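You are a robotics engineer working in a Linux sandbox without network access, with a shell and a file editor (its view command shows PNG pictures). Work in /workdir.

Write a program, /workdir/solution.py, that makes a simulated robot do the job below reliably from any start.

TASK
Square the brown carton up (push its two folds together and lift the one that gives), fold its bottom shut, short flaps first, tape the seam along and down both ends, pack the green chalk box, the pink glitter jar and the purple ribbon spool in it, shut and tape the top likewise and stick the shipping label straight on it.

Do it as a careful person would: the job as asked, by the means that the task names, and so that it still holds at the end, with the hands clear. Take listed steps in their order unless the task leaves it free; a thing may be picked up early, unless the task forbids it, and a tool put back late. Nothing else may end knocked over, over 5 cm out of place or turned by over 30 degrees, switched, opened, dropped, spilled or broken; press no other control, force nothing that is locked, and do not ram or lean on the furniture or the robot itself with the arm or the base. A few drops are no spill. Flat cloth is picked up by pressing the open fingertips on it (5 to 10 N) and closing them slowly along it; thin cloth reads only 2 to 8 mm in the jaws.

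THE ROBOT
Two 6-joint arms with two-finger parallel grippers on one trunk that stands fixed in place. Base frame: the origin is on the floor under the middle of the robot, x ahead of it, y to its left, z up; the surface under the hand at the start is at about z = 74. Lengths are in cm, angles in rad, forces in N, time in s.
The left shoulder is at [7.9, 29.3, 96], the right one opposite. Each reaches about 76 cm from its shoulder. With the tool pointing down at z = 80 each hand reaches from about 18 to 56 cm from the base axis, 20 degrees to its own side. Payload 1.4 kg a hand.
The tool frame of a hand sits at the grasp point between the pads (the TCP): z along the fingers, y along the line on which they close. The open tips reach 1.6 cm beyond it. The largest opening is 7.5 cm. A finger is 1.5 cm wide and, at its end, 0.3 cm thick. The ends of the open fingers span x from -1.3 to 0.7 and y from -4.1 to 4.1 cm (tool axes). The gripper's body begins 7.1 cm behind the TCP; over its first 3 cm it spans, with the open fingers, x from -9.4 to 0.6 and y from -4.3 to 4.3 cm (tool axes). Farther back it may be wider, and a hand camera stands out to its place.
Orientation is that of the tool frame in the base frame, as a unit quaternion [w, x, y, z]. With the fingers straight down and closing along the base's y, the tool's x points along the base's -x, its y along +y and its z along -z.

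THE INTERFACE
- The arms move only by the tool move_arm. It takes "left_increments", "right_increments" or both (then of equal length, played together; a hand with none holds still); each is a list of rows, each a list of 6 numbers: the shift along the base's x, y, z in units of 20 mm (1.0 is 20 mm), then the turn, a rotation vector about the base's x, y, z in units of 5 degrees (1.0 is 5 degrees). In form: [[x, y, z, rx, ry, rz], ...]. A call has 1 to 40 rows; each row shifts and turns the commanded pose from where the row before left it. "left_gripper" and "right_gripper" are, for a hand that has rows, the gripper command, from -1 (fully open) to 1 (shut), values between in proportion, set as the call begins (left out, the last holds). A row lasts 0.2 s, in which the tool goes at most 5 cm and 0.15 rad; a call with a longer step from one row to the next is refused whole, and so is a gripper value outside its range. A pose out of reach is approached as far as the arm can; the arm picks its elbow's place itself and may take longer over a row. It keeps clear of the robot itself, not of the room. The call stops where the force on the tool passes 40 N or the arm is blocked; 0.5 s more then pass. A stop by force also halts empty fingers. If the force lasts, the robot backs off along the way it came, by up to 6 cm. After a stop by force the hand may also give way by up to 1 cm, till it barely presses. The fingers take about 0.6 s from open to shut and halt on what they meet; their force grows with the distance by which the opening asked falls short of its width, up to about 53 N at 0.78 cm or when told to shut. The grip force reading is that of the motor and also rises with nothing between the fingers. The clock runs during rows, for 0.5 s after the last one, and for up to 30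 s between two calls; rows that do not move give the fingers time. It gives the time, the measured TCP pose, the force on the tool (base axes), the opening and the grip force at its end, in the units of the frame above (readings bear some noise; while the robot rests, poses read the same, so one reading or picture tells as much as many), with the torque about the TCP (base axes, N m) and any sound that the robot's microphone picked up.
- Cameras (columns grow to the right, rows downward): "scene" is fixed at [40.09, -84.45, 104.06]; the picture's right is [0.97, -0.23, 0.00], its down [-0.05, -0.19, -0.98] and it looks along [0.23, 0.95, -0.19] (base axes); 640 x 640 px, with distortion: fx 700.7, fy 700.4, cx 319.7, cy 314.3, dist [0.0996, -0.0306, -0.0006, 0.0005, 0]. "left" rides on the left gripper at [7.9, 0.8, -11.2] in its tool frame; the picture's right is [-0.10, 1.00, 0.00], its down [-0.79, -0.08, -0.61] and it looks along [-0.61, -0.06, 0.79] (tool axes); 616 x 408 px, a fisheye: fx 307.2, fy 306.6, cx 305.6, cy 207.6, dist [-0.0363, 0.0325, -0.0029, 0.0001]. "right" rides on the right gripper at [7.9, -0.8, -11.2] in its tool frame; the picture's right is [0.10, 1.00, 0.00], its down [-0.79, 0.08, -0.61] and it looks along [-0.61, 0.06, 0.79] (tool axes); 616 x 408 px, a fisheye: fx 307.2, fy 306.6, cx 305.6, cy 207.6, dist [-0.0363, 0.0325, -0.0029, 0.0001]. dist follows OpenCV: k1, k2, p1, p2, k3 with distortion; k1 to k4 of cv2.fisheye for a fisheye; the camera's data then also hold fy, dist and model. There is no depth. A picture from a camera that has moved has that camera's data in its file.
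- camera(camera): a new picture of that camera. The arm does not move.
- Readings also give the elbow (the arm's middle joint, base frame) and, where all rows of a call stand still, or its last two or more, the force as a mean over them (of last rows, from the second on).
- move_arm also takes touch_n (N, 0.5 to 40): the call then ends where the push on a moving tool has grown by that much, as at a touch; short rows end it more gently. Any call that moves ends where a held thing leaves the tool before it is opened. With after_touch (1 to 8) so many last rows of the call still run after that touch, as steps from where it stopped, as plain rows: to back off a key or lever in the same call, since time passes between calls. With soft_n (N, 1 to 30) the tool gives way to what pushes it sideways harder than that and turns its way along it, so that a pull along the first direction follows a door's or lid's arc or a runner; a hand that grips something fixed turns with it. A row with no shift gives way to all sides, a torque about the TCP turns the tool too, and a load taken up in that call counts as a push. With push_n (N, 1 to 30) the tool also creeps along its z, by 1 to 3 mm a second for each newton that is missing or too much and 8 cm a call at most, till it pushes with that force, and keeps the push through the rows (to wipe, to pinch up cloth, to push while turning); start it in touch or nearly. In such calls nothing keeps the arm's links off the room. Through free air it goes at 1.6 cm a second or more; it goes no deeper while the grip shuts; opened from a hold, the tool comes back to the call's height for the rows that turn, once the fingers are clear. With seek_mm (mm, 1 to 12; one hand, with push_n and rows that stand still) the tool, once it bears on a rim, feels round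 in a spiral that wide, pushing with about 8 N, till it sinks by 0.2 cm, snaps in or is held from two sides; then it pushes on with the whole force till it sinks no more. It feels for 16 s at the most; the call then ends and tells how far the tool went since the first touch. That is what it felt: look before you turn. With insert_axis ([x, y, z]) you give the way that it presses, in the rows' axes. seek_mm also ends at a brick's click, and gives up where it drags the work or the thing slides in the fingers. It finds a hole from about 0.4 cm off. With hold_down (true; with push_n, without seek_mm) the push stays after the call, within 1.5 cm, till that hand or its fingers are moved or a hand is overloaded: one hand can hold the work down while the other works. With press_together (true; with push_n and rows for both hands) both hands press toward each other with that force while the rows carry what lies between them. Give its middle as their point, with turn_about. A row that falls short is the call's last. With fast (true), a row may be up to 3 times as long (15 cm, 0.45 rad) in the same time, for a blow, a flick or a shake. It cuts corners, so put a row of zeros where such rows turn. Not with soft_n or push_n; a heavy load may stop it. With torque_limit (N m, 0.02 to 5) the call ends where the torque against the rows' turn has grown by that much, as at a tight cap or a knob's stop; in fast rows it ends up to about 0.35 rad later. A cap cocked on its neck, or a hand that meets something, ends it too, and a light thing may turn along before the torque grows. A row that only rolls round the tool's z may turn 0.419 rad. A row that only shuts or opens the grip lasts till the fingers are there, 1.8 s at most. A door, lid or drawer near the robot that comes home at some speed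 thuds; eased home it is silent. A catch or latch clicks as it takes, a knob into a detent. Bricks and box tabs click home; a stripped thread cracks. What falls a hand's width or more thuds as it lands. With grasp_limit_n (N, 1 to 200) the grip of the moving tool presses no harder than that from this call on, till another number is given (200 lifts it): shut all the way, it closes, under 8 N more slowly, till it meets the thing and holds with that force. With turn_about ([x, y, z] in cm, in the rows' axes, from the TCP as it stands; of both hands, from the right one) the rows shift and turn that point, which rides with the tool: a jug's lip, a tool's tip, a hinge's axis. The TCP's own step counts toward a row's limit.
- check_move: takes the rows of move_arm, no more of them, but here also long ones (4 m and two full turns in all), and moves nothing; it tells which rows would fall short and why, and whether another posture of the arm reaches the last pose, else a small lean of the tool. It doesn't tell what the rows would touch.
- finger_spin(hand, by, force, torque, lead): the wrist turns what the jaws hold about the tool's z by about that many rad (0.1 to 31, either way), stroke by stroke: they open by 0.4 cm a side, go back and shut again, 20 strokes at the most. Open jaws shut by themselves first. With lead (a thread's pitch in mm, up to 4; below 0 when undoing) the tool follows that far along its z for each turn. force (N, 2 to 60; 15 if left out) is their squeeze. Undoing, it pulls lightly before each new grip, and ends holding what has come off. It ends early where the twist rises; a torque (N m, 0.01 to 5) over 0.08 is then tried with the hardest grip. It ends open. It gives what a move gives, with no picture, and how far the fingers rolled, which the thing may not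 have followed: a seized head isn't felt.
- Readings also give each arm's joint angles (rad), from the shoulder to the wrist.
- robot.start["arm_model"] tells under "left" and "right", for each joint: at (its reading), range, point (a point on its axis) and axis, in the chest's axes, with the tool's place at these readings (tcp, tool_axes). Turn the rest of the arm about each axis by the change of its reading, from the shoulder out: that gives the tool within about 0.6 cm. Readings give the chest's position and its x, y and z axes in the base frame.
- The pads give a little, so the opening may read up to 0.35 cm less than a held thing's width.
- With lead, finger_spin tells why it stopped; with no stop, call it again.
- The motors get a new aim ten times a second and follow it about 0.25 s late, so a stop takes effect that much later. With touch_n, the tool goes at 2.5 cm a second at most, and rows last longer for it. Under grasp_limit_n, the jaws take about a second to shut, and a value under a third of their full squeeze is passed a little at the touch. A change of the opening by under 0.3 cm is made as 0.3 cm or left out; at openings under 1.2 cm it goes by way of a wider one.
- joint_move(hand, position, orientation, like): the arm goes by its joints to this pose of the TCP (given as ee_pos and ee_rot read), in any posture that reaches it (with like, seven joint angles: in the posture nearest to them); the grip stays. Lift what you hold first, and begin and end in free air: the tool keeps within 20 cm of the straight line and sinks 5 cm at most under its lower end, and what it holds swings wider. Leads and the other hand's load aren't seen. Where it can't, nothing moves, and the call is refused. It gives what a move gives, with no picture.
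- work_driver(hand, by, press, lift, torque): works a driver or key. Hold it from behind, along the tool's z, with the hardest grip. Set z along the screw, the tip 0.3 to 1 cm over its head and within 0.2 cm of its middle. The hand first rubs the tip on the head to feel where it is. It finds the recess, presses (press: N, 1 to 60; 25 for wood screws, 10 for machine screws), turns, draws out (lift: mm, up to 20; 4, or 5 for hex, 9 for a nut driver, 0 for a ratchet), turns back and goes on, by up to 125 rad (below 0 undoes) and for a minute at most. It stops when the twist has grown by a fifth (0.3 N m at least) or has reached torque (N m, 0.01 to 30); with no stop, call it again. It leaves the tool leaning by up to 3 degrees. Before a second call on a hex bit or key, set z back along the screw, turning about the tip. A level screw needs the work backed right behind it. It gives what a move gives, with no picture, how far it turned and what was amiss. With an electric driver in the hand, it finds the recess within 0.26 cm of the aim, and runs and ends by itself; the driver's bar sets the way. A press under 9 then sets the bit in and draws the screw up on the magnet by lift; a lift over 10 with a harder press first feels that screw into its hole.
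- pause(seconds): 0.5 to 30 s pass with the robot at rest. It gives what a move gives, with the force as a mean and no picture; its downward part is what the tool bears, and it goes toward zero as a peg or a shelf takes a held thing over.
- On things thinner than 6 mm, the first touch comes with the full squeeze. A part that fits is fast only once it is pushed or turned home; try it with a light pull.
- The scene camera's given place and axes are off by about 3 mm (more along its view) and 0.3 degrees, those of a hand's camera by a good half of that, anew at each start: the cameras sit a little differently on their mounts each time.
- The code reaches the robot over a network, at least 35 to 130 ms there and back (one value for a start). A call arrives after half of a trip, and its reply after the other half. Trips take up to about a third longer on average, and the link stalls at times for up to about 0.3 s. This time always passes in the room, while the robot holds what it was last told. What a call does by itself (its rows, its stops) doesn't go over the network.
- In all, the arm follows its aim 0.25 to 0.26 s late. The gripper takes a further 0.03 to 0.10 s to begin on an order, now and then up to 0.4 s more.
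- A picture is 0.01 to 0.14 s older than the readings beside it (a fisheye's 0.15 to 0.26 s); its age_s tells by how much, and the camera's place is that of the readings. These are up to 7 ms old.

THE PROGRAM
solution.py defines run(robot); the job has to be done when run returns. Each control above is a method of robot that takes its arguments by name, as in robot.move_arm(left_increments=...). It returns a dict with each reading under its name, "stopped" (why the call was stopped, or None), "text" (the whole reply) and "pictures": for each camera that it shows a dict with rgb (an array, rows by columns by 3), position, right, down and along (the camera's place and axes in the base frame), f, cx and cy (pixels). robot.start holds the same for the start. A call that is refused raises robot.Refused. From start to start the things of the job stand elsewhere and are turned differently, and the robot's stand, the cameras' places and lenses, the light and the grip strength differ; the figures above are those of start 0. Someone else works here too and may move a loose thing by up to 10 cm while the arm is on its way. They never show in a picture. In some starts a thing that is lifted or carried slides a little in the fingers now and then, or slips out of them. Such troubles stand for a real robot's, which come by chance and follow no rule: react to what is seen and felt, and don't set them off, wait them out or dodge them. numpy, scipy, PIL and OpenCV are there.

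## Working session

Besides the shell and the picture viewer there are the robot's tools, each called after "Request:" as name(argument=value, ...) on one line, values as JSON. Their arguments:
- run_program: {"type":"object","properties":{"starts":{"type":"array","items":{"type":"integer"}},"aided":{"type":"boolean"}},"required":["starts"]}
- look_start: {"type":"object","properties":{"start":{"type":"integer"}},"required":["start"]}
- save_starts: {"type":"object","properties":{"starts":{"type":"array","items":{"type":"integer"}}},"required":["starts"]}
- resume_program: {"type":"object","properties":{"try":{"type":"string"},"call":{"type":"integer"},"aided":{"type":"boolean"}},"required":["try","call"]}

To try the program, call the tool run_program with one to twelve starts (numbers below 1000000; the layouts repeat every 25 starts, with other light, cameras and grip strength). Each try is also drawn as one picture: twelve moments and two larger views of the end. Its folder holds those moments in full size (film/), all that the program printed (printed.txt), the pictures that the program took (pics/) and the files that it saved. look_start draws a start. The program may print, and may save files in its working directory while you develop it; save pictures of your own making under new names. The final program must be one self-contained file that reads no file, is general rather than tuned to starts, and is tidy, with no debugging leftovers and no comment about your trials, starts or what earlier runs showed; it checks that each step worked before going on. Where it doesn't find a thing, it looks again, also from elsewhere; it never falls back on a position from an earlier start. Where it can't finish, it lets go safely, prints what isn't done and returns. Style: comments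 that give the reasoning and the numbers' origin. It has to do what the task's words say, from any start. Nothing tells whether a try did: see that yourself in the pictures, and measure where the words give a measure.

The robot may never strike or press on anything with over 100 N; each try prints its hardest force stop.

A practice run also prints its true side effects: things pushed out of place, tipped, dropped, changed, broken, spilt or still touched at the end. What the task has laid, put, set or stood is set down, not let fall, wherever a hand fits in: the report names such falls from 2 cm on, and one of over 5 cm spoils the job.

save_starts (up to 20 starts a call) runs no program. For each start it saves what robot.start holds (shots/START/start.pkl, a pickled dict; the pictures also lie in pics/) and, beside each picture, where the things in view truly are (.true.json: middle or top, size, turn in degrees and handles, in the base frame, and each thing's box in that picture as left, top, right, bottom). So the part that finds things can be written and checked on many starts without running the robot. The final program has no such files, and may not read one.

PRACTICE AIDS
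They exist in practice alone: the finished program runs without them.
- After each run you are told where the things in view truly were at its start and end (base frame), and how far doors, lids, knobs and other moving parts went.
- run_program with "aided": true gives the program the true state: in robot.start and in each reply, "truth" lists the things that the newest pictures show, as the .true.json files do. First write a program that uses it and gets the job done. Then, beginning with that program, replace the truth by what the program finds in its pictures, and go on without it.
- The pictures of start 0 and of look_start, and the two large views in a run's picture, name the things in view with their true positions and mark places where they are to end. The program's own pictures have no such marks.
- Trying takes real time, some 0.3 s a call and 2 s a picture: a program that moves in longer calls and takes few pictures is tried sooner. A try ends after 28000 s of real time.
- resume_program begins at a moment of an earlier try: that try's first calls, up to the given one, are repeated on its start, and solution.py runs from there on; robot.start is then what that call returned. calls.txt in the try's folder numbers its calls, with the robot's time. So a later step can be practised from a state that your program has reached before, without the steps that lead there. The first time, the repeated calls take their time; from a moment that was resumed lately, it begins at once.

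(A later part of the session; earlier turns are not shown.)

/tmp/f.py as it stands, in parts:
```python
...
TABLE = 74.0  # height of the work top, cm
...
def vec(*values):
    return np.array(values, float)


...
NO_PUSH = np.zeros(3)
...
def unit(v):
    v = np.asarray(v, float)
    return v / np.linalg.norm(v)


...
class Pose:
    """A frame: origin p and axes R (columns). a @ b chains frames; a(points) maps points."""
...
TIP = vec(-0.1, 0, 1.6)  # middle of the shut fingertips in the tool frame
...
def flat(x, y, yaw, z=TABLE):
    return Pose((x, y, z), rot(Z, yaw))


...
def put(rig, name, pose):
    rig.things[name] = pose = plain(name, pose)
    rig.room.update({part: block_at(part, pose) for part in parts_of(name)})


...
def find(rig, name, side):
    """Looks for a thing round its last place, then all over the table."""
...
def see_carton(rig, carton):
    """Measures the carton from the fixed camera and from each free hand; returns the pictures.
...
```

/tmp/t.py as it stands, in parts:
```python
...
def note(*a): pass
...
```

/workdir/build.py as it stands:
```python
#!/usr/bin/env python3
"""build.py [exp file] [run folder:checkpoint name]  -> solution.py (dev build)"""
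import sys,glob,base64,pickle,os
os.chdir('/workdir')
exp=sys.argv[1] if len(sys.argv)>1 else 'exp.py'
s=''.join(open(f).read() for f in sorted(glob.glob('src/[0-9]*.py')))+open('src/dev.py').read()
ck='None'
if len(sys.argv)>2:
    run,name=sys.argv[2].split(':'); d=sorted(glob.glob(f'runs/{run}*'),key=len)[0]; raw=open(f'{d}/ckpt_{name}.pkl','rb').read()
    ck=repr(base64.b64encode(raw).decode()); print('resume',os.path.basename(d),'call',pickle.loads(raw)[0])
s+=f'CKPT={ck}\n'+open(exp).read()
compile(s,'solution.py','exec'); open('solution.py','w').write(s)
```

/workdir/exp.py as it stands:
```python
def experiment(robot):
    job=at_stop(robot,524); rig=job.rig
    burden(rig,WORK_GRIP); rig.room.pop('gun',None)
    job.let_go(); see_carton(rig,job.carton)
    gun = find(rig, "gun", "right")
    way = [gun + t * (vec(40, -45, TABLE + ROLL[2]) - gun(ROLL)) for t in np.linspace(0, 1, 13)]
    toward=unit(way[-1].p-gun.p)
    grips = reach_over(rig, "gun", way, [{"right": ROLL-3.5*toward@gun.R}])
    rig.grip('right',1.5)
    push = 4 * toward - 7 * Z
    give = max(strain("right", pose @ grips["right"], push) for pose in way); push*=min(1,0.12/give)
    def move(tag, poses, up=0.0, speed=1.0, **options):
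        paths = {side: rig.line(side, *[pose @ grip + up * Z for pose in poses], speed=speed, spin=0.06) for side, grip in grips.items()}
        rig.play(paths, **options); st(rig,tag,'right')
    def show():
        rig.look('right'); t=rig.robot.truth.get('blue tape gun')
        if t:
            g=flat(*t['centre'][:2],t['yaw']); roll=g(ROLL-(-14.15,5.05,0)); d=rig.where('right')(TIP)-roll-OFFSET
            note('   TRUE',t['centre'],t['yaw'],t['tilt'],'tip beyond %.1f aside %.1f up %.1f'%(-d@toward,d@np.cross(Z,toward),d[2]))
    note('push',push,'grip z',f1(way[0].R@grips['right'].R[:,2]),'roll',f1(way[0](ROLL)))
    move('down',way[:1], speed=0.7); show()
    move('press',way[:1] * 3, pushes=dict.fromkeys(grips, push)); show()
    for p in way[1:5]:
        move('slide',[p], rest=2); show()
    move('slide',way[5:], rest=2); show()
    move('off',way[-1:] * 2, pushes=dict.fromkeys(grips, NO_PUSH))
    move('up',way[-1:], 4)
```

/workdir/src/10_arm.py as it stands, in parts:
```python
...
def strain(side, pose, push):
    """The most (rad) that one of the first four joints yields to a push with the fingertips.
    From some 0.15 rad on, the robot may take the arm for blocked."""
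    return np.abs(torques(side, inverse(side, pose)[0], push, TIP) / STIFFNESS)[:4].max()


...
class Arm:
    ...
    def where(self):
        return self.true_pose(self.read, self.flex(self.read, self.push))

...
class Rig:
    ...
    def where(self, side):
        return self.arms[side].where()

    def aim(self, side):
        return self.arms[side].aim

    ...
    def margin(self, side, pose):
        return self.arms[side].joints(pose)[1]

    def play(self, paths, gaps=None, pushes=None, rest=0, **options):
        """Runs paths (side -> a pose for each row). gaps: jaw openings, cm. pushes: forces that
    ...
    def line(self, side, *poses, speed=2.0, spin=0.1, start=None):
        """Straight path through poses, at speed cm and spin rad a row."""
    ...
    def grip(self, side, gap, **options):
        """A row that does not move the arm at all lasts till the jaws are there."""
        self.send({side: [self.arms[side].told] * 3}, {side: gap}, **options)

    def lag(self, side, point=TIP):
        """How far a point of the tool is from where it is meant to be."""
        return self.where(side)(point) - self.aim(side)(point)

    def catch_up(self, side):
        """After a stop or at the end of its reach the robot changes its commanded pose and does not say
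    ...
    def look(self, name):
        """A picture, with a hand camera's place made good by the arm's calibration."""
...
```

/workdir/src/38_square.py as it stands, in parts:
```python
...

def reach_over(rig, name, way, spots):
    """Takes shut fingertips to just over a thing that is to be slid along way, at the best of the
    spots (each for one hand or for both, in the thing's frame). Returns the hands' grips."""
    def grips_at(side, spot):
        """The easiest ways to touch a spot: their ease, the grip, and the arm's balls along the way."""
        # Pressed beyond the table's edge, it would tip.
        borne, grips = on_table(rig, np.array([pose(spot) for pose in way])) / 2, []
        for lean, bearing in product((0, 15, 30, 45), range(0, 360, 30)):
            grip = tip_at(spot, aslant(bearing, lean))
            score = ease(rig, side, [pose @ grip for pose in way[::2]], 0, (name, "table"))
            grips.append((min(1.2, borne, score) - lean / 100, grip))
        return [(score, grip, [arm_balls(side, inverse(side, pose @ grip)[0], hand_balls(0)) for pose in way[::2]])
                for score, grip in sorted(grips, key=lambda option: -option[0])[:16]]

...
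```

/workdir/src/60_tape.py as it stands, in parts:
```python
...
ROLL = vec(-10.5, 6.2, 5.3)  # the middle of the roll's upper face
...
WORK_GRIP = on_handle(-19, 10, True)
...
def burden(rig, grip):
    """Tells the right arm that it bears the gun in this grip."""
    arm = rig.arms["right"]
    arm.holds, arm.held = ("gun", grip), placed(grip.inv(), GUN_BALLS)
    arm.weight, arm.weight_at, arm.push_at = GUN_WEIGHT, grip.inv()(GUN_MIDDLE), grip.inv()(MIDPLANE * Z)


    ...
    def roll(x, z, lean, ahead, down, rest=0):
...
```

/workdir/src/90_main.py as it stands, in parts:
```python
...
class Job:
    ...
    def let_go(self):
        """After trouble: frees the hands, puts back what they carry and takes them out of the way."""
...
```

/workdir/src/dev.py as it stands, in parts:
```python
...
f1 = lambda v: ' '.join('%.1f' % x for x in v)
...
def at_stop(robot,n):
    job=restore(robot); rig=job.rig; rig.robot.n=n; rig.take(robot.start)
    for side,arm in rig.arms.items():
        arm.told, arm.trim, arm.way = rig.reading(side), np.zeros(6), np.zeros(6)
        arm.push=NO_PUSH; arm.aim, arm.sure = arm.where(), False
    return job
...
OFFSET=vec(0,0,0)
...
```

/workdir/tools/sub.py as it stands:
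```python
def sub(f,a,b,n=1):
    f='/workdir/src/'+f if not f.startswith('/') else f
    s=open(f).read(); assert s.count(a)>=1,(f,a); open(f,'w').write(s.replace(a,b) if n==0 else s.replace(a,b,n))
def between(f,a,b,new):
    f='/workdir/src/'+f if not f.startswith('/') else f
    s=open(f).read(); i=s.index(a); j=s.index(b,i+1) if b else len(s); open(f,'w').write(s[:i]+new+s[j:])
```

```bash
cd /workdir && cut -c1-200 runs/150_start274/log.txt; ls runs/150_start274/pics | grep png | tr '\n' ' '
```

```text
  catch up 527 right False [ 0.8 -0.4  3.1] [-3.6  1.9  4.8]
    gun centre off -0.0 0.5 0.6 yaw 36.0 tilt 1
      err 0.1 0.8 yaw 0.0
      err 0.1 0.8 yaw 0.0
  #539 SEE 50.3 -15.1 130.0 S sh -1 (90 90 40 45) q 0.90 | err 0.8 0.1 -0.1 1 wall 89.3 B -,-,-,- T 89,86,38,42
  sees gun [ 55.6 -50.8  33.3] 0.72 2
  reach over ['right'] 0.98 ['-10.8 2.7 5.3']
push [-1.9  3.5 -7. ] grip z 0.0 0.0 -1.0 roll 43.4 -51.4 79.3
#548 down r tip 45.0 -53.9 79.2 lag -0.0 0.6 -0.1 (0 -1 0) F (-1 -1 2) g 1.5
   TRUE [41.1, -54.6, 76.9] 36.0 0 tip beyond 3.3 aside -0.7 up -0.1
#550 press r tip 44.6 -53.4 79.4 lag -0.4 1.1 0.1 (1 1 0) F (-2 0 10) g 1.5
   TRUE [40.7, -53.9, 76.9] 36.0 0 tip beyond 3.4 aside -0.6 up 0.1
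#552 slide r tip 44.6 -53.3 79.4 lag -0.2 0.6 0.1 (0 0 0) F (2 -6 8) g 1.5
   TRUE [40.7, -53.9, 76.9] 36.0 0 tip beyond 3.4 aside -0.6 up 0.1
#554 slide r tip 44.2 -52.4 79.4 lag -0.3 1.0 0.1 (1 1 0) F (3 -5 9) g 1.5
   TRUE [40.3, -53.0, 76.9] 37.0 0 tip beyond 3.4 aside -0.7 up 0.1
#556 slide r tip 43.9 -51.9 79.4 lag -0.3 1.0 0.1 (1 1 0) F (4 -6 8) g 1.5
   TRUE [40.0, -52.5, 76.9] 37.0 0 tip beyond 3.4 aside -0.7 up 0.1
#558 slide r tip 43.6 -51.4 79.4 lag -0.3 1.0 0.1 (1 1 0) F (3 -5 10) g 1.5
   TRUE [39.7, -52.1, 76.9] 38.0 0 tip beyond 3.4 aside -0.8 up 0.1
#560 slide r tip 41.3 -47.1 79.5 lag -0.3 1.0 0.2 (1 0 0) F (3 -5 10) g 1.5
   TRUE [37.5, -47.8, 76.9] 38.0 0 tip beyond 3.3 aside -0.7 up 0.2
#562 off r tip 41.6 -47.3 79.3 lag -0.1 0.8 0.0 (0 0 1) F (1 0 -2) g 1.5
#563 up r tip 41.5 -47.4 82.8 lag -0.1 0.7 -0.5 (0 0 0) F (0 0 -1) g 1.5
587_left.png 589_right.png 590_scene.png 592_right.png 594_right.png 600_right.png 602_right.png 604_right.png 606_right.png 608_right.png 610_right.png 612_right.png 
```

```bash
cd /workdir && python3 - <<'E'
s=open('exp.py').read()
s=s.replace("at_stop(robot,524)","at_stop(robot,529)").replace("""    burden(rig,WORK_GRIP); rig.room.pop('gun',None)
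    job.let_go(); see_carton(rig,job.carton)
""","""    put(rig,'gun',flat(62,-45,116))
    job.let_go(); see_carton(rig,job.carton)
""")
open('exp.py','w').write(s)
E
./build.py exp.py 144_start249:9
```

```text
resume 144_start249 call 505
```

Request:
resume_program(try="148_start274", call=529, aided=true)

```text
start 274: the program ran to its end; ended at 1201 s after 48 calls; force stops 0; side effects: prize tape gun is still touched; picture: runs/151_start274/film.png
truly, at the start (base frame, cm): brown carton middle [47.8, -32.9, 74.2], turned -116.0 degrees; green chalk box middle [38.0, 1.0, 75.2], turned -18.0 degrees; brown carton inside top [43.8, -31.0, 81.3], turned -116.0 degrees; pink glitter jar middle [53.7, -16.4, 75.8], turned 64.0 degrees; purple ribbon spool middle [35.6, 16.8, 75.4], turned -109.0 degrees; shipping label middle [50.0, 10.8, 81.5], turned -99.0 degrees; brown carton left bottom flap middle [41.7, -26.7, 74.8], turned to 0.0 degrees (shut 90.0, open 0.0); brown carton front bottom flap middle [40.0, -29.2, 74.2], turned to 0.0 degrees (shut 90.0, open 0.0); brown carton back bottom flap middle [34.0, -41.8, 75.1], turned to 0.0 degrees (shut 90.0, open 0.0); brown carton left wall middle [49.1, -30.2, 74.8], turned to 2.0 degrees (shut 90.0, open 0.0); brown carton right bottom flap middle [33.1, -44.7, 74.4], turned to -0.0 degrees (shut 90.0, open 0.0); brown carton back wall middle [41.8, -45.6, 75.1], turned to 178.0 degrees (shut 90.0, open 0.0); brown carton right wall middle [40.5, -48.3, 74.4], turned to 2.0 degrees (shut 90.0, open 0.0); brown carton left top flap middle [56.6, -33.8, 74.8], turned to 0.0 degrees (shut 90.0, open 0.0); brown carton front top flap middle [55.6, -36.7, 74.2], turned to 0.0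 degrees (shut 90.0, open 0.0); brown carton back top flap middle [49.6, -49.3, 75.1], turned to 0.0 degrees (shut 90.0, open 0.0)
truly, at the end (base frame, cm): brown carton middle [55.6, -10.0, 79.2], turned -49.0 degrees; shipping label middle [50.0, 10.8, 81.5], turned -99.0 degrees; blue tape gun middle [46.3, -50.5, 93.4], turned 92.0 degrees; brown carton right top flap middle [54.5, -19.8, 84.1], turned to 86.5 degrees (shut 90.0, open 0.0); brown carton right wall middle [56.9, -22.4, 79.2], turned to 89.3 degrees (shut 90.0, open 0.0); brown carton back top flap middle [46.6, -18.0, 87.0], turned to 41.5 degrees (shut 90.0, open 0.0); brown carton back wall middle [44.9, -19.5, 79.2], turned to 90.7 degrees (shut 90.0, open 0.0); leaflet middle [76.1, -28.6, 87.3], turned -99.0 degrees; brown carton back bottom flap middle [47.5, -17.2, 74.2], turned to 90.0 degrees (shut 90.0, open 0.0); brown carton front top flap middle [53.9, -11.4, 87.1], turned to 37.9 degrees (shut 90.0, open 0.0)
truly, parts that move: brown carton left bottom flap turns from 90 (shut) to 0 (open) degrees: 0 at the start, 0 to 0 on the way, 0 at the end; brown carton front bottom flap turns from 90 (shut) to 0 (open) degrees: 0 at the start, 0 to 0 on the way, 0 at the end; brown carton back bottom flap turns from 90 (shut) to 0 (open) degrees: 0 at the start, 0 to 90 on the way, 90 at the end; brown carton left wall turns from 90 (shut) to 0 (open) degrees: 2 at the start, 2 to 89.3 on the way, 89.3 at the end; brown carton right bottom flap turns from 90 (shut) to 0 (open) degrees: -0 at the start, -0 to -0 on the way, -0 at the end; brown carton back wall turns from 90 (shut) to 0 (open) degrees: 178 at the start, 90.7 to 178 on the way, 90.7 at the end; brown carton right wall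 turns from 90 (shut) to 0 (open) degrees: 2 at the start, 2 to 89.3 on the way, 89.3 at the end; brown carton left top flap turns from 90 (shut) to 0 (open) degrees: 0 at the start, 0 to 88.6 on the way, 88.6 at the end
```

```bash
cd /workdir && cut -c1-200 runs/151_start274/log.txt; ls runs/151_start274/pics | grep png | tr '\n' ' '
```

```text
  catch up 531 left False [ 0.4 -0.1  0.3] [ 0.8 -0.6  0.2]
  catch up 533 right False [-0.5  0.3  0.4] [1.6 1.5 0.3]
  #539 SEE 50.3 -15.2 130.7 S sh -0 (90 90 40 50) q 0.76 | err 0.9 0.1 -0.1 0 wall 89.3 B -,-,-,- T 89,86,38,42
  catch up 540 right True [-1.   0.7 -1.3] [ 2.8  1.8 -0.5]
  catch up 543 right True [ 0.1 -0.3 -1.4] [4.  2.9 6.3]
  sees gun [ 63.9 -99.1 -74.9] 0.35 2
  sees gun [ 66.9 -56.1  79. ] 0.21 3
  ERR 548 right [0.016, -0.292, 0.655, -0.523] travel
  catch up 548 right True [ 0.8 -0.6  1.3] [ 5.2  6.8 -2. ]
  sees gun None 0.0 4
  ERR 551 right [0.02, -0.074, 0.134, -0.111] travel
  catch up 551 right True [ 0.2 -0.1  1.5] [ 4.1 -0.1 -0.1]
  catch up 570 right True [-0.3  1.  -1.3] [ 3.5 -0.3  1.3]
  ERR 573 right [0.001, -0.05, 0.128, -0.143] travel
  ERR 575 right [0.004, -0.144, 0.303, -0.265] travel
  catch up 575 right True [-0.2 -1.1  0.7] [ 1.7  6.9 -1.5]
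  sees gun None 0.0 11
CRASH Trouble('the gun is not to be found')
TROUBLE the gun is not to be found ['find:raise Trouble(f"the {name} is not to be ']
581_left.png 588_left.png 590_right.png 591_scene.png 594_right.png 597_right.png 599_right.png 602_right.png 606_left.png 608_left.png 610_left.png 612_left.png 614_left.png 616_left.png 619_right.png 621_right.png 624_right.png 626_right.png 630_right.png 
```

```bash
cd /workdir && sed -n '522,536p' runs/149_start274/calls.txt | tr '\n' ';'; sed -i 's/at_stop(robot,529)/at_stop(robot,532)/' exp.py && ./build.py exp.py 144_start249:9
```

```text
522 1097.0 s move_arm;523 1098.8 s move_arm;524 1103.5 s move_arm;525 1104.6 s move_arm;526 1108.2 s move_arm;527 1113.2 s move_arm;528 1114.4 s move_arm;529 1114.5 s camera;530 1117.6 s move_arm;531 1117.7 s camera;532 1117.8 s camera;533 1121.5 s move_arm;534 1121.7 s camera;535 1123.8 s move_arm;536 1123.9 s camera;resume 144_start249 call 505
```

Request:
resume_program(try="149_start274", call=532, aided=true)

```text
start 274: the program ran to its end; ended at 1154 s after 18 calls; force stops 0; side effects: prize tape gun is still touched; picture: runs/152_start274/film.png
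truly, at the start (base frame, cm): brown carton middle [47.8, -32.9, 74.2], turned -116.0 degrees; green chalk box middle [38.0, 1.0, 75.2], turned -18.0 degrees; brown carton inside top [43.8, -31.0, 81.3], turned -116.0 degrees; pink glitter jar middle [53.7, -16.4, 75.8], turned 64.0 degrees; purple ribbon spool middle [35.6, 16.8, 75.4], turned -109.0 degrees; shipping label middle [50.0, 10.8, 81.5], turned -99.0 degrees; brown carton left bottom flap middle [41.7, -26.7, 74.8], turned to 0.0 degrees (shut 90.0, open 0.0); brown carton front bottom flap middle [40.0, -29.2, 74.2], turned to 0.0 degrees (shut 90.0, open 0.0); brown carton back bottom flap middle [34.0, -41.8, 75.1], turned to 0.0 degrees (shut 90.0, open 0.0); brown carton left wall middle [49.1, -30.2, 74.8], turned to 2.0 degrees (shut 90.0, open 0.0); brown carton right bottom flap middle [33.1, -44.7, 74.4], turned to -0.0 degrees (shut 90.0, open 0.0); brown carton back wall middle [41.8, -45.6, 75.1], turned to 178.0 degrees (shut 90.0, open 0.0); brown carton right wall middle [40.5, -48.3, 74.4], turned to 2.0 degrees (shut 90.0, open 0.0); brown carton left top flap middle [56.6, -33.8, 74.8], turned to 0.0 degrees (shut 90.0, open 0.0); brown carton front top flap middle [55.6, -36.7, 74.2], turned to 0.0 degrees (shut 90.0, open 0.0); brown carton back top flap middle [49.6, -49.3, 75.1], turned to 0.0 degrees (shut 90.0, open 0.0)
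truly, at the end (base frame, cm): brown carton middle [55.6, -10.0, 79.2], turned -49.0 degrees; green chalk box middle [54.4, -18.4, 75.9], turned 131.0 degrees; shipping label middle [50.0, 10.8, 81.5], turned -99.0 degrees; blue tape gun middle [47.8, -44.9, 99.6], turned 178.0 degrees; brown carton left top flap middle [45.9, -9.7, 84.0], turned to 88.6 degrees (shut 90.0, open 0.0); brown carton left wall middle [43.5, -7.1, 79.2], turned to 89.3 degrees (shut 90.0, open 0.0); brown carton front top flap middle [53.9, -11.4, 87.1], turned to 37.9 degrees (shut 90.0, open 0.0); label feeder middle [53.2, 10.3, 77.7], turned -99.0 degrees; brown carton back top flap middle [46.6, -18.0, 87.0], turned to 41.5 degrees (shut 90.0, open 0.0); brown carton right top flap middle [54.5, -19.8, 84.1], turned to 86.5 degrees (shut 90.0, open 0.0); brown carton right wall middle [56.9, -22.4, 79.2], turned to 89.3 degrees (shut 90.0, open 0.0); leaflet middle [76.1, -28.6, 87.3], turned -99.0 degrees; brown carton back wall middle [44.9, -19.5, 79.2], turned to 90.7 degrees (shut 90.0, open 0.0)
truly, parts that move: brown carton left bottom flap turns from 90 (shut) to 0 (open) degrees: 0 at the start, 0 to 0 on the way, 0 at the end; brown carton front bottom flap turns from 90 (shut) to 0 (open) degrees: 0 at the start, 0 to 0 on the way, 0 at the end; brown carton back bottom flap turns from 90 (shut) to 0 (open) degrees: 0 at the start, 0 to 90 on the way, 90 at the end; brown carton left wall turns from 90 (shut) to 0 (open) degrees: 2 at the start, 2 to 89.3 on the way, 89.3 at the end; brown carton right bottom flap turns from 90 (shut) to 0 (open) degrees: -0 at the start, -0 to -0 on the way, -0 at the end; brown carton back wall turns from 90 (shut) to 0 (open) degrees: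 178 at the start, 90.7 to 178 on the way, 90.7 at the end; brown carton right wall turns from 90 (shut) to 0 (open) degrees: 2 at the start, 2 to 89.3 on the way, 89.3 at the end; brown carton left top flap turns from 90 (shut) to 0 (open) degrees: 0 at the start, 0 to 88.6 on the way, 88.6 at the end
```

```bash
cd /workdir && cut -c1-200 runs/152_start274/log.txt; ls runs/152_start274/pics | grep png | tr '\n' ' '
```

```text
  catch up 534 left False [ 0.3 -0.   0.6] [ 1.1 -0.9  0.2]
  #541 SEE 50.4 -15.1 131.2 S sh -0 (90 90 40 50) q 0.77 | err 0.9 0.2 -0.1 -0 wall 89.3 B -,-,-,- T 89,86,38,42
  catch up 542 right True [-1.2  1.  -1.3] [ 4.2  3.6 -1. ]
  sees gun [  63.6 -101.2  -79.3] 0.36 2
  catch up 547 right True [ 0.1  0.2 -1.4] [2.9 1.4 4.5]
  sees gun [ 66.5 -54.6  80.8] 0.25 3
  STOP 550 row 10 (row 10: joint 4 at its end (1 is at the shoulder); short by 0.5 cm and 0.07 rad)
CRASH Halted('row 10 (row 10: joint 4 at its end (1 is at the shoulder); short by 0.5 cm and 0.07 rad)')
TROUBLE row 10 (row 10: joint 4 at its end (1 is at the shoulder); short by 0.5 cm and 0.07 rad) ['find:if name not in rig.things or not look_ne', 'look_near:for view in islice(outlooks(rig, side, m',
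584_scene.png 590_left.png 592_right.png 593_scene.png 596_right.png 598_right.png 601_right.png 
```

```bash
cd /workdir && python3 - <<'E'
exec(open('/workdir/tools/sub.py').read())
sub('38_square.py','def reach_over(rig, name, way, spots):','def reach_over(rig, name, way, spots, leans=(0, 15, 30, 45)):')
sub('38_square.py','product((0, 15, 30, 45), range(0, 360, 30))','product(leans, range(0, 360, 30))')
E
cat > exp.py <<'E'
def experiment(robot):
    job=at_stop(robot,524); rig=job.rig
    burden(rig,WORK_GRIP); rig.room.pop('gun',None)
    job.let_go(); see_carton(rig,job.carton)
    def drag(goal,beyond,gap,verbose):
        gun = find(rig, "gun", "right")
        way = [gun + t * (vec(*goal, TABLE + ROLL[2]) - gun(ROLL)) for t in np.linspace(0, 1, 13)]
        toward=unit(way[-1].p-gun.p)
        grips = reach_over(rig, "gun", way, [{"right": ROLL-beyond*toward@gun.R}],(0,15,30,45,50))
        rig.grip('right',gap)
        push = 4 * toward - 7 * Z
        give = max(strain("right", pose @ grips["right"], push) for pose in way); push*=min(1,0.12/give)
        def move(tag, poses, up=0.0, speed=1.0, **options):
            paths = {side: rig.line(side, *[pose @ grip + up * Z for pose in poses], speed=speed, spin=0.06) for side, grip in grips.items()}
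            rig.play(paths, **options)
        def show(tag):
            rig.look('right'); t=rig.robot.truth.get('blue tape gun')
            if t:
                g=flat(*t['centre'][:2],t['yaw']); roll=g(ROLL-(-14.15,5.05,0)); d=rig.where('right')(TIP)-roll-OFFSET
                note('   ',tag,f1(roll[:2]),t['yaw'],t['tilt'],'tip beyond %.1f aside %.1f up %.1f'%(-d@toward,d@np.cross(Z,toward),d[2]),'lag',f1(rig.lag('right')))
                put(rig,'gun',g@Pose((14.15,-5.05,0)))
        note('DRAG',goal,beyond,gap,'push',push,'grip z',f1(way[0].R@grips['right'].R[:,2]),'roll',f1(way[0](ROLL)))
        move('down',way[:1], speed=0.7)
        move('press',way[:1] * 3, pushes=dict.fromkeys(grips, push))
        if verbose:
            show('press'); move('slide',way[1:3], rest=2); show('slide')
        move('slide',way[3:], rest=2); show('end')
        move('off',way[-1:] * 2, pushes=dict.fromkeys(grips, NO_PUSH))
        move('up',way[-1:], 4)
    for far,beyond,gap in (((61,-58),3.5,1.5),((63,-62),3.5,1.5),((61,-58),0,0)):
        drag(far,0,0,False)
        drag((40,-45),beyond,gap,True)
E
./build.py exp.py 144_start249:9
```

```text
resume 144_start249 call 505
```

Request:
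resume_program(try="148_start274", call=524, aided=true)

```text
start 274: the program ran to its end; ended at 1165 s after 27 calls; force stops 1, the hardest at 40 N; side effects: none; picture: runs/153_start274/film.png
truly, at the start (base frame, cm): brown carton middle [47.8, -32.9, 74.2], turned -116.0 degrees; green chalk box middle [38.0, 1.0, 75.2], turned -18.0 degrees; brown carton inside top [43.8, -31.0, 81.3], turned -116.0 degrees; pink glitter jar middle [53.7, -16.4, 75.8], turned 64.0 degrees; purple ribbon spool middle [35.6, 16.8, 75.4], turned -109.0 degrees; shipping label middle [50.0, 10.8, 81.5], turned -99.0 degrees; brown carton left bottom flap middle [41.7, -26.7, 74.8], turned to 0.0 degrees (shut 90.0, open 0.0); brown carton front bottom flap middle [40.0, -29.2, 74.2], turned to 0.0 degrees (shut 90.0, open 0.0); brown carton back bottom flap middle [34.0, -41.8, 75.1], turned to 0.0 degrees (shut 90.0, open 0.0); brown carton left wall middle [49.1, -30.2, 74.8], turned to 2.0 degrees (shut 90.0, open 0.0); brown carton right bottom flap middle [33.1, -44.7, 74.4], turned to -0.0 degrees (shut 90.0, open 0.0); brown carton back wall middle [41.8, -45.6, 75.1], turned to 178.0 degrees (shut 90.0, open 0.0); brown carton right wall middle [40.5, -48.3, 74.4], turned to 2.0 degrees (shut 90.0, open 0.0); brown carton left top flap middle [56.6, -33.8, 74.8], turned to 0.0 degrees (shut 90.0, open 0.0); brown carton front top flap middle [55.6, -36.7, 74.2], turned to 0.0 degrees (shut 90.0, open 0.0); brown carton back top flap middle [49.6, -49.3, 75.1], turned to 0.0 degrees (shut 90.0, open 0.0)
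truly, at the end (base frame, cm): brown carton middle [55.6, -10.0, 79.2], turned -49.0 degrees; green chalk box middle [54.4, -18.4, 75.9], turned 131.0 degrees; shipping label middle [50.0, 10.8, 81.5], turned -99.0 degrees; blue tape gun middle [40.8, -55.5, 76.9], turned 36.0 degrees; brown carton right wall middle [56.9, -22.4, 79.2], turned to 89.3 degrees (shut 90.0, open 0.0); brown carton back wall middle [44.9, -19.5, 79.2], turned to 90.7 degrees (shut 90.0, open 0.0); brown carton right top flap middle [54.5, -19.8, 84.1], turned to 86.5 degrees (shut 90.0, open 0.0); brown carton back top flap middle [46.6, -18.0, 87.0], turned to 41.5 degrees (shut 90.0, open 0.0); leaflet middle [76.1, -28.6, 87.3], turned -99.0 degrees; brown carton front top flap middle [53.9, -11.4, 87.1], turned to 37.9 degrees (shut 90.0, open 0.0); brown carton left top flap middle [45.9, -9.7, 84.0], turned to 88.6 degrees (shut 90.0, open 0.0); brown carton left wall middle [43.5, -7.1, 79.2], turned to 89.3 degrees (shut 90.0, open 0.0)
truly, parts that move: brown carton left bottom flap turns from 90 (shut) to 0 (open) degrees: 0 at the start, 0 to 0 on the way, 0 at the end; brown carton front bottom flap turns from 90 (shut) to 0 (open) degrees: 0 at the start, 0 to 0 on the way, 0 at the end; brown carton back bottom flap turns from 90 (shut) to 0 (open) degrees: 0 at the start, 0 to 90 on the way, 90 at the end; brown carton left wall turns from 90 (shut) to 0 (open) degrees: 2 at the start, 2 to 89.3 on the way, 89.3 at the end; brown carton right bottom flap turns from 90 (shut) to 0 (open) degrees: -0 at the start, -0 to -0 on the way, -0 at the end; brown carton back wall turns from 90 (shut) to 0 (open) degrees: 178 at the start, 90.7 to 178 on the way, 90.7 at the end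; brown carton right wall turns from 90 (shut) to 0 (open) degrees: 2 at the start, 2 to 89.3 on the way, 89.3 at the end; brown carton left top flap turns from 90 (shut) to 0 (open) degrees: 0 at the start, 0 to 88.6 on the way, 88.6 at the end
```

```bash
cd /workdir && cut -c1-200 runs/153_start274/log.txt; ls runs/153_start274/pics | grep png | tr '\n' ' '
```

```text
  catch up 527 right False [ 0.8 -0.4  3.1] [-3.6  1.8  4.8]
    gun centre off -0.5 0.5 0.5 yaw 37.0 tilt 0
      err 0.4 0.4 yaw 0.0
      err 0.4 0.4 yaw 0.0
  #541 SEE 50.2 -15.0 130.1 S sh -1 (90 90 40 45) q 0.90 | err 0.7 0.1 -0.1 1 wall 89.3 B -,-,-,- T 89,86,38,42
  sees gun [ 55.4 -51.3  33.5] 0.71 2
  reach over ['right'] 0.51 ['-10.5 6.2 5.3']
DRAG (61, -58) 0 0 push [ 3.8 -1.3 -7. ] grip z 0.4 -0.6 -0.7 roll 43.2 -51.9 79.3
  STOP 551 stopped in row 3 (right hand): the force on the tool passed its limit at 40 N (the readings are from after the stop); the commanded pose is 
CRASH Halted('stopped in row 3 (right hand): the force on the tool passed its limit at 40 N (the readings are from after the stop); the commanded pose is no
TROUBLE stopped in row 3 (right hand): the force on the tool passed its limit at 40 N (the readings are from after the stop); the commanded pose is now the me ["drag:move('press',way[:1] * 3, pushes=d
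589_left.png 591_right.png 592_scene.png 594_right.png 596_right.png 
```

```bash
cd /workdir && python3 - <<'E'
s=open('exp.py').read()
s=s.replace('''[{"right": ROLL-beyond*toward@gun.R}]''','''[{"right": ROLL-beyond*toward@gun.R+(0 if verbose else 1.0)*Z}]''')
s=s.replace("push*=min(1,0.12/give)","push*=min(1 if verbose else 0.7,0.12/give)")
open('exp.py','w').write(s)
E
./build.py exp.py 144_start249:9
```

```text
resume 144_start249 call 505
```

Request:
resume_program(try="148_start274", call=524, aided=true)

```text
start 274: the program ran to its end; ended at 1305 s after 103 calls; force stops 0; side effects: none; picture: runs/154_start274/film.png
truly, at the start (base frame, cm): brown carton middle [47.8, -32.9, 74.2], turned -116.0 degrees; green chalk box middle [38.0, 1.0, 75.2], turned -18.0 degrees; brown carton inside top [43.8, -31.0, 81.3], turned -116.0 degrees; pink glitter jar middle [53.7, -16.4, 75.8], turned 64.0 degrees; purple ribbon spool middle [35.6, 16.8, 75.4], turned -109.0 degrees; shipping label middle [50.0, 10.8, 81.5], turned -99.0 degrees; brown carton left bottom flap middle [41.7, -26.7, 74.8], turned to 0.0 degrees (shut 90.0, open 0.0); brown carton front bottom flap middle [40.0, -29.2, 74.2], turned to 0.0 degrees (shut 90.0, open 0.0); brown carton back bottom flap middle [34.0, -41.8, 75.1], turned to 0.0 degrees (shut 90.0, open 0.0); brown carton left wall middle [49.1, -30.2, 74.8], turned to 2.0 degrees (shut 90.0, open 0.0); brown carton right bottom flap middle [33.1, -44.7, 74.4], turned to -0.0 degrees (shut 90.0, open 0.0); brown carton back wall middle [41.8, -45.6, 75.1], turned to 178.0 degrees (shut 90.0, open 0.0); brown carton right wall middle [40.5, -48.3, 74.4], turned to 2.0 degrees (shut 90.0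, open 0.0); brown carton left top flap middle [56.6, -33.8, 74.8], turned to 0.0 degrees (shut 90.0, open 0.0); brown carton front top flap middle [55.6, -36.7, 74.2], turned to 0.0 degrees (shut 90.0, open 0.0); brown carton back top flap middle [49.6, -49.3, 75.1], turned to 0.0 degrees (shut 90.0, open 0.0)
truly, at the end (base frame, cm): brown carton middle [55.6, -10.0, 79.2], turned -49.0 degrees; green chalk box middle [54.4, -18.4, 75.9], turned 131.0 degrees; shipping label middle [50.0, 10.8, 81.5], turned -99.0 degrees; blue tape gun middle [40.4, -49.2, 76.9], turned 33.0 degrees; brown carton back wall middle [44.9, -19.5, 79.2], turned to 90.7 degrees (shut 90.0, open 0.0); brown carton back top flap middle [46.6, -18.0, 87.0], turned to 41.5 degrees (shut 90.0, open 0.0); brown carton right wall middle [56.9, -22.4, 79.2], turned to 89.3 degrees (shut 90.0, open 0.0); brown carton right top flap middle [54.5, -19.8, 84.1], turned to 86.5 degrees (shut 90.0, open 0.0); brown carton left top flap middle [45.9, -9.7, 84.0], turned to 88.6 degrees (shut 90.0, open 0.0); brown carton front top flap middle [53.9, -11.4, 87.1], turned to 37.9 degrees (shut 90.0, open 0.0); brown carton left wall middle [43.5, -7.1, 79.2], turned to 89.3 degrees (shut 90.0, open 0.0); leaflet middle [76.1, -28.6, 87.3], turned -99.0 degrees
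truly, parts that move: brown carton left bottom flap turns from 90 (shut) to 0 (open) degrees: 0 at the start, 0 to 0 on the way, 0 at the end; brown carton front bottom flap turns from 90 (shut) to 0 (open) degrees: 0 at the start, 0 to 0 on the way, 0 at the end; brown carton back bottom flap turns from 90 (shut) to 0 (open) degrees: 0 at the start, 0 to 90 on the way, 90 at the end; brown carton left wall turns from 90 (shut) to 0 (open) degrees: 2 at the start, 2 to 89.3 on the way, 89.3 at the end; brown carton right bottom flap turns from 90 (shut) to 0 (open) degrees: -0 at the start, -0 to -0 on the way, -0 at the end; brown carton back wall turns from 90 (shut) to 0 (open) degrees: 178 at the start, 90.7 to 178 on the way, 90.7 at the end; brown carton right wall turns from 90 (shut) to 0 (open) degrees: 2 at the start, 2 to 89.3 on the way, 89.3 at the end; brown carton left top flap turns from 90 (shut) to 0 (open) degrees: 0 at the start, 0 to 88.6 on the way, 88.6 at the end
```

```bash
cd /workdir && cut -c1-200 runs/154_start274/log.txt; ls runs/154_start274/pics | grep png | tr '\n' ' '
```

```text
  catch up 527 right False [ 0.8 -0.4  3.2] [-3.6  2.1  4.9]
    gun centre off 0.0 0.5 0.6 yaw 37.0 tilt 1
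      err -0.0 0.9 yaw 0.0
      err 0.0 0.9 yaw 0.0
  #539 SEE 50.3 -15.1 130.2 S sh -0 (90 90 40 45) q 0.90 | err 0.9 0.1 -0.1 1 wall 89.3 B -,-,-,- T 89,86,38,42
  sees gun [ 55.5 -50.7  33.9] 0.71 2
  reach over ['right'] 0.51 ['-10.5 6.2 6.3']
DRAG (61, -58) 0 0 push [ 2.6 -1.  -4.9] grip z 0.4 -0.6 -0.7 roll 43.4 -51.4 79.3
    end 58.8 -57.3 15.0 0 tip beyond -2.5 aside 0.7 up 0.2 lag -0.2 0.7 -0.8
  sees gun [ 70.3 -60.9  12.2] 0.72 2
  reach over ['right'] 0.57 ['-8.0 3.7 5.3']
DRAG (40, -45) 3.5 1.5 push [-2.2  1.4 -4.6] grip z 0.5 -0.5 -0.7 roll 58.7 -57.0 79.3
  ERR 562 right [-0.001, 0.07, 0.027, 0.126] move
    press 58.8 -57.3 15.0 0 tip beyond 3.5 aside -0.7 up 0.4 lag -0.1 0.4 0.4
    slide 56.5 -55.6 16.0 0 tip beyond 3.2 aside -0.3 up 0.5 lag 0.3 0.0 0.5
  ERR 566 right [-0.002, 0.021, 0.041, 0.143] move
    end 41.5 -45.6 18.0 0 tip beyond 3.3 aside -0.3 up 0.8 lag 1.0 -0.1 0.8
  sees gun [ 53.3 -48.4  16.6] 0.76 2
  reach over ['right'] 0.51 ['-10.5 6.2 6.3']
DRAG (63, -62) 0 0 push [ 2.2 -1.7 -4.9] grip z 0.5 -0.5 -0.7 roll 41.5 -45.5 79.3
    end 41.7 -45.7 18.0 0 tip beyond -25.6 aside 0.2 up -2.1 lag -1.4 1.0 -3.1
  sees gun [ 53.5 -49.   15.8] 0.71 2
  reach over ['right'] 1.02 ['-8.0 3.8 5.3']
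DRAG (40, -45) 3.5 1.5 push [-3.5  1.9 -7. ] grip z 0.0 0.0 -1.0 roll 41.7 -45.9 79.3
  ERR 591 right [0.001, 0.08, 0.013, 0.143] move
    press 41.7 -45.7 18.0 0 tip beyond 3.9 aside -0.1 up 0.1 lag -0.1 0.4 0.1
  ERR 593 right [-0.003, 0.051, 0.018, 0.13] move
    slide 41.7 -45.7 18.0 0 tip beyond 3.9 aside -0.2 up 0.2 lag 0.2 0.2 0.2
  ERR 595 right [-0.007, 0.05, 0.018, 0.137] move
    end 40.5 -45.0 19.0 0 tip beyond 3.8 aside -0.1 up 0.2 lag 0.3 0.1 0.2
  sees gun [ 52.1 -47.7  19.7] 0.57 2
  reach over ['right'] 0.51 ['-10.5 6.2 6.3']
DRAG (61, -58) 0 0 push [ 2.4 -1.4 -4.9] grip z 0.2 -0.7 -0.7 roll 40.1 -45.4 79.3
    end 59.0 -56.3 1.0 0 tip beyond -2.9 aside 0.2 up 0.3 lag 0.0 0.6 -0.7
  sees gun [ 69.4 -62.5  -0.3] 0.74 2
  reach over ['right'] 0.66 ['-10.5 6.2 5.3']
DRAG (40, -45) 0 0 push [-2.8  1.6 -5.6] grip z 0.2 -0.4 -0.9 roll 59.0 -56.2 79.3
    press 59.0 -56.3 1.0 0 tip beyond 0.4 aside -0.6 up 0.6 lag 0.1 0.4 0.6
  ERR 622 right [-0.0, 0.044, 0.038, 0.137] move
    slide 56.6 -54.9 3.0 0 tip beyond 0.3 aside -0.6 up 0.7 lag 0.8 0.0 0.7
  ERR 624 right [-0.001, 0.022, 0.05, 0.129] move
    end 42.5 -45.8 33.0 9 tip beyond -1.2 aside -0.1 up 0.4 lag 1.0 0.1 0.4
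587_left.png 589_right.png 590_scene.png 592_right.png 594_right.png 602_right.png 606_right.png 608_right.png 614_right.png 616_right.png 618_right.png 622_right.png 625_right.png 632_right.png 636_right.png 638_right.png 644_right.png 646_right.png 648_right.png 652_right.png 654_right.png 662_right.png 666_right.png 668_right.png 674_right.png 676_right.png 678_right.png 
```

```bash
cd /workdir && python3 - <<'E'
s=open('exp.py').read()
s=s.replace("""    job.let_go(); see_carton""","""    for yaw in range(125,30,-5):
        place=flat(0,0,yaw); place=place+(vec(44,-50,TABLE+ROLL[2])-place(ROLL))
        if rig.margin('right',place@WORK_GRIP)>0.1: break
    note('lay at',yaw); put(rig,'gun',place); rig.room.pop('gun',None)
    job.let_go(); see_carton""")
s=s.replace("def drag(goal,beyond,gap,verbose):","def drag(goal,beyond,gap,verbose,push_down=7,limit=0.12):")
s=s.replace("4 * toward - 7 * Z","4 * toward - push_down * Z").replace("0.12/give","limit/give").replace("(0 if verbose else 1.0)","(0 if verbose else 0.5)")
s=s[:s.index("    for far,beyond")]+"""    for far,down,limit in (((60,-60),3,0.09),((61,-65),7,0.11),((62,-66),5,0.11)):
        drag(far,3.5,1.5,False)
        drag((40,-45),3.5,1.5,True,down,limit)
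"""
open('exp.py','w').write(s)
E
./build.py exp.py 144_start249:9
```

```text
resume 144_start249 call 505
```

Request:
resume_program(try="148_start274", call=524, aided=true)

```text
start 274: the program ran to its end; ended at 1113 s after 2 calls; force stops 0; side effects: prize tape gun is still touched; picture: runs/155_start274/film.png
truly, at the start (base frame, cm): brown carton middle [47.8, -32.9, 74.2], turned -116.0 degrees; green chalk box middle [38.0, 1.0, 75.2], turned -18.0 degrees; brown carton inside top [43.8, -31.0, 81.3], turned -116.0 degrees; pink glitter jar middle [53.7, -16.4, 75.8], turned 64.0 degrees; purple ribbon spool middle [35.6, 16.8, 75.4], turned -109.0 degrees; shipping label middle [50.0, 10.8, 81.5], turned -99.0 degrees; brown carton left bottom flap middle [41.7, -26.7, 74.8], turned to 0.0 degrees (shut 90.0, open 0.0); brown carton front bottom flap middle [40.0, -29.2, 74.2], turned to 0.0 degrees (shut 90.0, open 0.0); brown carton back bottom flap middle [34.0, -41.8, 75.1], turned to 0.0 degrees (shut 90.0, open 0.0); brown carton left wall middle [49.1, -30.2, 74.8], turned to 2.0 degrees (shut 90.0, open 0.0); brown carton right bottom flap middle [33.1, -44.7, 74.4], turned to -0.0 degrees (shut 90.0, open 0.0); brown carton back wall middle [41.8, -45.6, 75.1], turned to 178.0 degrees (shut 90.0, open 0.0); brown carton right wall middle [40.5, -48.3, 74.4], turned to 2.0 degrees (shut 90.0, open 0.0); brown carton left top flap middle [56.6, -33.8, 74.8], turned to 0.0 degrees (shut 90.0, open 0.0); brown carton front top flap middle [55.6, -36.7, 74.2], turned to 0.0 degrees (shut 90.0, open 0.0); brown carton back top flap middle [49.6, -49.3, 75.1], turned to 0.0 degrees (shut 90.0, open 0.0)
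truly, at the end (base frame, cm): brown carton middle [55.6, -10.0, 79.2], turned -49.0 degrees; shipping label middle [50.0, 10.8, 81.5], turned -99.0 degrees; blue tape gun middle [46.1, -55.6, 105.1], turned 77.0 degrees
truly, parts that move: brown carton left bottom flap turns from 90 (shut) to 0 (open) degrees: 0 at the start, 0 to 0 on the way, 0 at the end; brown carton front bottom flap turns from 90 (shut) to 0 (open) degrees: 0 at the start, 0 to 0 on the way, 0 at the end; brown carton back bottom flap turns from 90 (shut) to 0 (open) degrees: 0 at the start, 0 to 90 on the way, 90 at the end; brown carton left wall turns from 90 (shut) to 0 (open) degrees: 2 at the start, 2 to 89.3 on the way, 89.3 at the end; brown carton right bottom flap turns from 90 (shut) to 0 (open) degrees: -0 at the start, -0 to -0 on the way, -0 at the end; brown carton back wall turns from 90 (shut) to 0 (open) degrees: 178 at the start, 90.7 to 178 on the way, 90.7 at the end; brown carton right wall turns from 90 (shut) to 0 (open) degrees: 2 at the start, 2 to 89.3 on the way, 89.3 at the end; brown carton left top flap turns from 90 (shut) to 0 (open) degrees: 0 at the start, 0 to 88.6 on the way, 88.6 at the end
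```

```bash
cd /workdir && cut -c1-200 runs/155_start274/log.txt; ls runs/155_start274/pics | grep png | tr '\n' ' '
```

```text
lay at 75
  STOP 526 row 19 (row 19: joint 4 at its end (1 is at the shoulder); short by 1.1 cm and 0.052 rad)
CRASH Halted('row 19 (row 19: joint 4 at its end (1 is at the shoulder); short by 1.1 cm and 0.052 rad)')
TROUBLE row 19 (row 19: joint 4 at its end (1 is at the shoulder); short by 1.1 cm and 0.052 rad) ['let_go:lay_gun(rig, rig.things[name])', 'lay_gun:travel(rig, "right", eased(rig, "right",', 'travel:ls: cannot access 'runs/155_start274/pics': No such file or directory
```

```bash
cd /workdir && python3 - <<'E'
s=open('exp.py').read()
s=s.replace("    for yaw in range(125","    rig.play({'right':[rig.aim('right')]*3}); rig.catch_up('right')\n    for yaw in range(125").replace(">0.1: break",">0.15: break")
open('exp.py','w').write(s)
E
./build.py exp.py 144_start249:9
```

```text
resume 144_start249 call 505
```

Request:
resume_program(try="148_start274", call=524, aided=true)

```text
start 274: the program ran to its end; ended at 1318 s after 106 calls; force stops 0; side effects: none; picture: runs/156_start274/film.png
truly, at the start (base frame, cm): brown carton middle [47.8, -32.9, 74.2], turned -116.0 degrees; green chalk box middle [38.0, 1.0, 75.2], turned -18.0 degrees; brown carton inside top [43.8, -31.0, 81.3], turned -116.0 degrees; pink glitter jar middle [53.7, -16.4, 75.8], turned 64.0 degrees; purple ribbon spool middle [35.6, 16.8, 75.4], turned -109.0 degrees; shipping label middle [50.0, 10.8, 81.5], turned -99.0 degrees; brown carton left bottom flap middle [41.7, -26.7, 74.8], turned to 0.0 degrees (shut 90.0, open 0.0); brown carton front bottom flap middle [40.0, -29.2, 74.2], turned to 0.0 degrees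 (shut 90.0, open 0.0); brown carton back bottom flap middle [34.0, -41.8, 75.1], turned to 0.0 degrees (shut 90.0, open 0.0); brown carton left wall middle [49.1, -30.2, 74.8], turned to 2.0 degrees (shut 90.0, open 0.0); brown carton right bottom flap middle [33.1, -44.7, 74.4], turned to -0.0 degrees (shut 90.0, open 0.0); brown carton back wall middle [41.8, -45.6, 75.1], turned to 178.0 degrees (shut 90.0, open 0.0); brown carton right wall middle [40.5, -48.3, 74.4], turned to 2.0 degrees (shut 90.0, open 0.0); brown carton left top flap middle [56.6, -33.8, 74.8], turned to 0.0 degrees (shut 90.0, open 0.0); brown carton front top flap middle [55.6, -36.7, 74.2], turned to 0.0 degrees (shut 90.0, open 0.0); brown carton back top flap middle [49.6, -49.3, 75.1], turned to 0.0 degrees (shut 90.0, open 0.0)
truly, at the end (base frame, cm): brown carton middle [55.6, -10.0, 79.2], turned -49.0 degrees; green chalk box middle [54.4, -18.4, 75.9], turned 131.0 degrees; shipping label middle [50.0, 10.8, 81.5], turned -99.0 degrees; blue tape gun middle [37.6, -47.1, 76.9], turned -8.0 degrees; brown carton back wall middle [44.9, -19.5, 79.2], turned to 90.7 degrees (shut 90.0, open 0.0); brown carton right wall middle [56.9, -22.4, 79.2], turned to 89.3 degrees (shut 90.0, open 0.0); brown carton back top flap middle [46.6, -18.0, 87.0], turned to 41.5 degrees (shut 90.0, open 0.0); brown carton right top flap middle [54.5, -19.8, 84.1], turned to 86.5 degrees (shut 90.0, open 0.0); brown carton left top flap middle [45.9, -9.7, 84.0], turned to 88.6 degrees (shut 90.0, open 0.0); brown carton front top flap middle [53.9, -11.4, 87.1], turned to 37.9 degrees (shut 90.0, open 0.0); leaflet middle [76.4, -28.5, 87.3], turned -98.0 degrees; brown carton left wall middle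 [43.5, -7.1, 79.2], turned to 89.3 degrees (shut 90.0, open 0.0)
truly, parts that move: brown carton left bottom flap turns from 90 (shut) to 0 (open) degrees: 0 at the start, 0 to 0 on the way, 0 at the end; brown carton front bottom flap turns from 90 (shut) to 0 (open) degrees: 0 at the start, 0 to 0 on the way, 0 at the end; brown carton back bottom flap turns from 90 (shut) to 0 (open) degrees: 0 at the start, 0 to 90 on the way, 90 at the end; brown carton left wall turns from 90 (shut) to 0 (open) degrees: 2 at the start, 2 to 89.3 on the way, 89.3 at the end; brown carton right bottom flap turns from 90 (shut) to 0 (open) degrees: -0 at the start, -0 to -0 on the way, -0 at the end; brown carton back wall turns from 90 (shut) to 0 (open) degrees: 178 at the start, 90.7 to 178 on the way, 90.7 at the end; brown carton right wall turns from 90 (shut) to 0 (open) degrees: 2 at the start, 2 to 89.3 on the way, 89.3 at the end; brown carton left top flap turns from 90 (shut) to 0 (open) degrees: 0 at the start, 0 to 88.6 on the way, 88.6 at the end
```

```bash
cd /workdir && cut -c1-200 runs/156_start274/log.txt; ls runs/156_start274/pics | grep png | tr '\n' ' '
```

```text
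  catch up 525 right False [ 0.6 -0.1  1.3] [-0.8 -3.   0. ]
lay at 75
  catch up 528 right True [0.1 0.  1.9] [-2.3 -0.4  2.4]
    gun centre off -0.4 0.6 0.5 yaw 76.0 tilt 1
      err 0.1 0.8 yaw -1.0
      err 0.1 0.8 yaw -1.0
  #542 SEE 50.3 -15.2 130.4 S sh -1 (90 90 40 45) q 0.90 | err 0.9 0.1 -0.1 1 wall 89.3 B -,-,-,- T 89,86,38,42
  sees gun [ 52.6 -41.5  74. ] 0.68 2
  reach over ['right'] 0.63 ['-9.5 9.6 5.8']
DRAG (60, -60) 3.5 1.5 push [ 2.4 -1.5 -4.9] grip z 0.3 -0.4 -0.9 roll 43.7 -49.9 79.3
    end 60.1 -60.6 75.0 0 tip beyond 3.1 aside 0.6 up 0.2 lag 0.3 -0.0 -0.3
  sees gun [ 69.2 -52.3  70.8] 0.68 2
  reach over ['right'] 0.51 ['-11.6 2.9 5.3']
DRAG (40, -45) 3.5 1.5 push [-2.3  1.7 -2.1] grip z 0.5 -0.5 -0.7 roll 59.9 -60.2 79.3
    press 60.1 -60.6 75.0 0 tip beyond 3.6 aside -0.4 up 0.2 lag -0.0 0.1 0.2
    slide 57.6 -58.6 75.0 0 tip beyond 3.1 aside -0.4 up 0.3 lag 0.4 -0.2 0.3
    end 42.0 -45.9 60.0 0 tip beyond 3.0 aside 0.0 up 0.8 lag 1.0 -0.4 0.8
  sees gun [ 52.6 -40.1  60.4] 0.73 2
  reach over ['right'] 0.48 ['-9.6 9.6 5.8']
DRAG (61, -65) 3.5 1.5 push [ 2.  -2.  -4.9] grip z 0.4 -0.6 -0.7 roll 42.0 -46.1 79.3
    end 59.3 -63.4 24.0 0 tip beyond 0.4 aside 0.5 up 0.3 lag 0.3 -0.0 -0.2
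  sees gun [ 71.3 -64.4  24.3] 0.72 2
  reach over ['right'] 0.56 ['-9.2 3.0 5.3']
DRAG (40, -45) 3.5 1.5 push [-1.7  1.6 -4.1] grip z 0.6 -0.4 -0.7 roll 59.1 -63.1 79.3
    press 59.3 -63.4 24.0 0 tip beyond 3.9 aside -0.6 up 0.3 lag 0.3 0.1 0.3
    slide 57.1 -61.5 27.0 0 tip beyond 2.9 aside -0.8 up 0.5 lag 0.8 -0.2 0.5
  ERR 598 right [0.006, 0.01, 0.05, 0.128] move
    end 41.4 -46.5 30.0 0 tip beyond 3.1 aside -0.8 up 0.8 lag 1.1 -0.4 0.8
  sees gun [ 53.6 -46.8  28.2] 0.77 2
  reach over ['right'] 0.45 ['-11.6 9.5 5.8']
DRAG (62, -66) 3.5 1.5 push [ 2.  -1.9 -4.9] grip z 0.3 -0.6 -0.7 roll 41.4 -46.3 79.3
    end 57.0 -64.0 -10.0 0 tip beyond -2.2 aside 2.3 up 0.3 lag 0.2 -0.1 -0.2
  sees gun [ 65.8 -72.2 -11.9] 0.73 2
  reach over ['right'] 0.58 ['-7.7 4.1 5.3']
DRAG (40, -45) 3.5 1.5 push [-1.9  2.1 -3.5] grip z 0.5 -0.5 -0.7 roll 56.9 -64.0 79.3
    press 57.0 -64.0 -10.0 0 tip beyond 4.1 aside -0.7 up 0.3 lag 0.5 0.2 0.3
    slide 55.2 -62.2 -10.0 0 tip beyond 2.8 aside -0.7 up 0.5 lag 0.7 -0.2 0.5
  ERR 627 right [0.01, 0.008, 0.046, 0.133] move
    end 41.5 -46.5 -8.0 0 tip beyond 3.0 aside -0.7 up 0.8 lag 1.1 -0.4 0.8
590_left.png 592_right.png 593_scene.png 595_right.png 597_right.png 605_right.png 609_right.png 611_right.png 617_right.png 619_right.png 621_right.png 626_right.png 628_right.png 635_right.png 639_right.png 641_right.png 647_right.png 649_right.png 651_right.png 655_right.png 657_right.png 665_right.png 669_right.png 671_right.png 677_right.png 679_right.png 681_right.png 
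```

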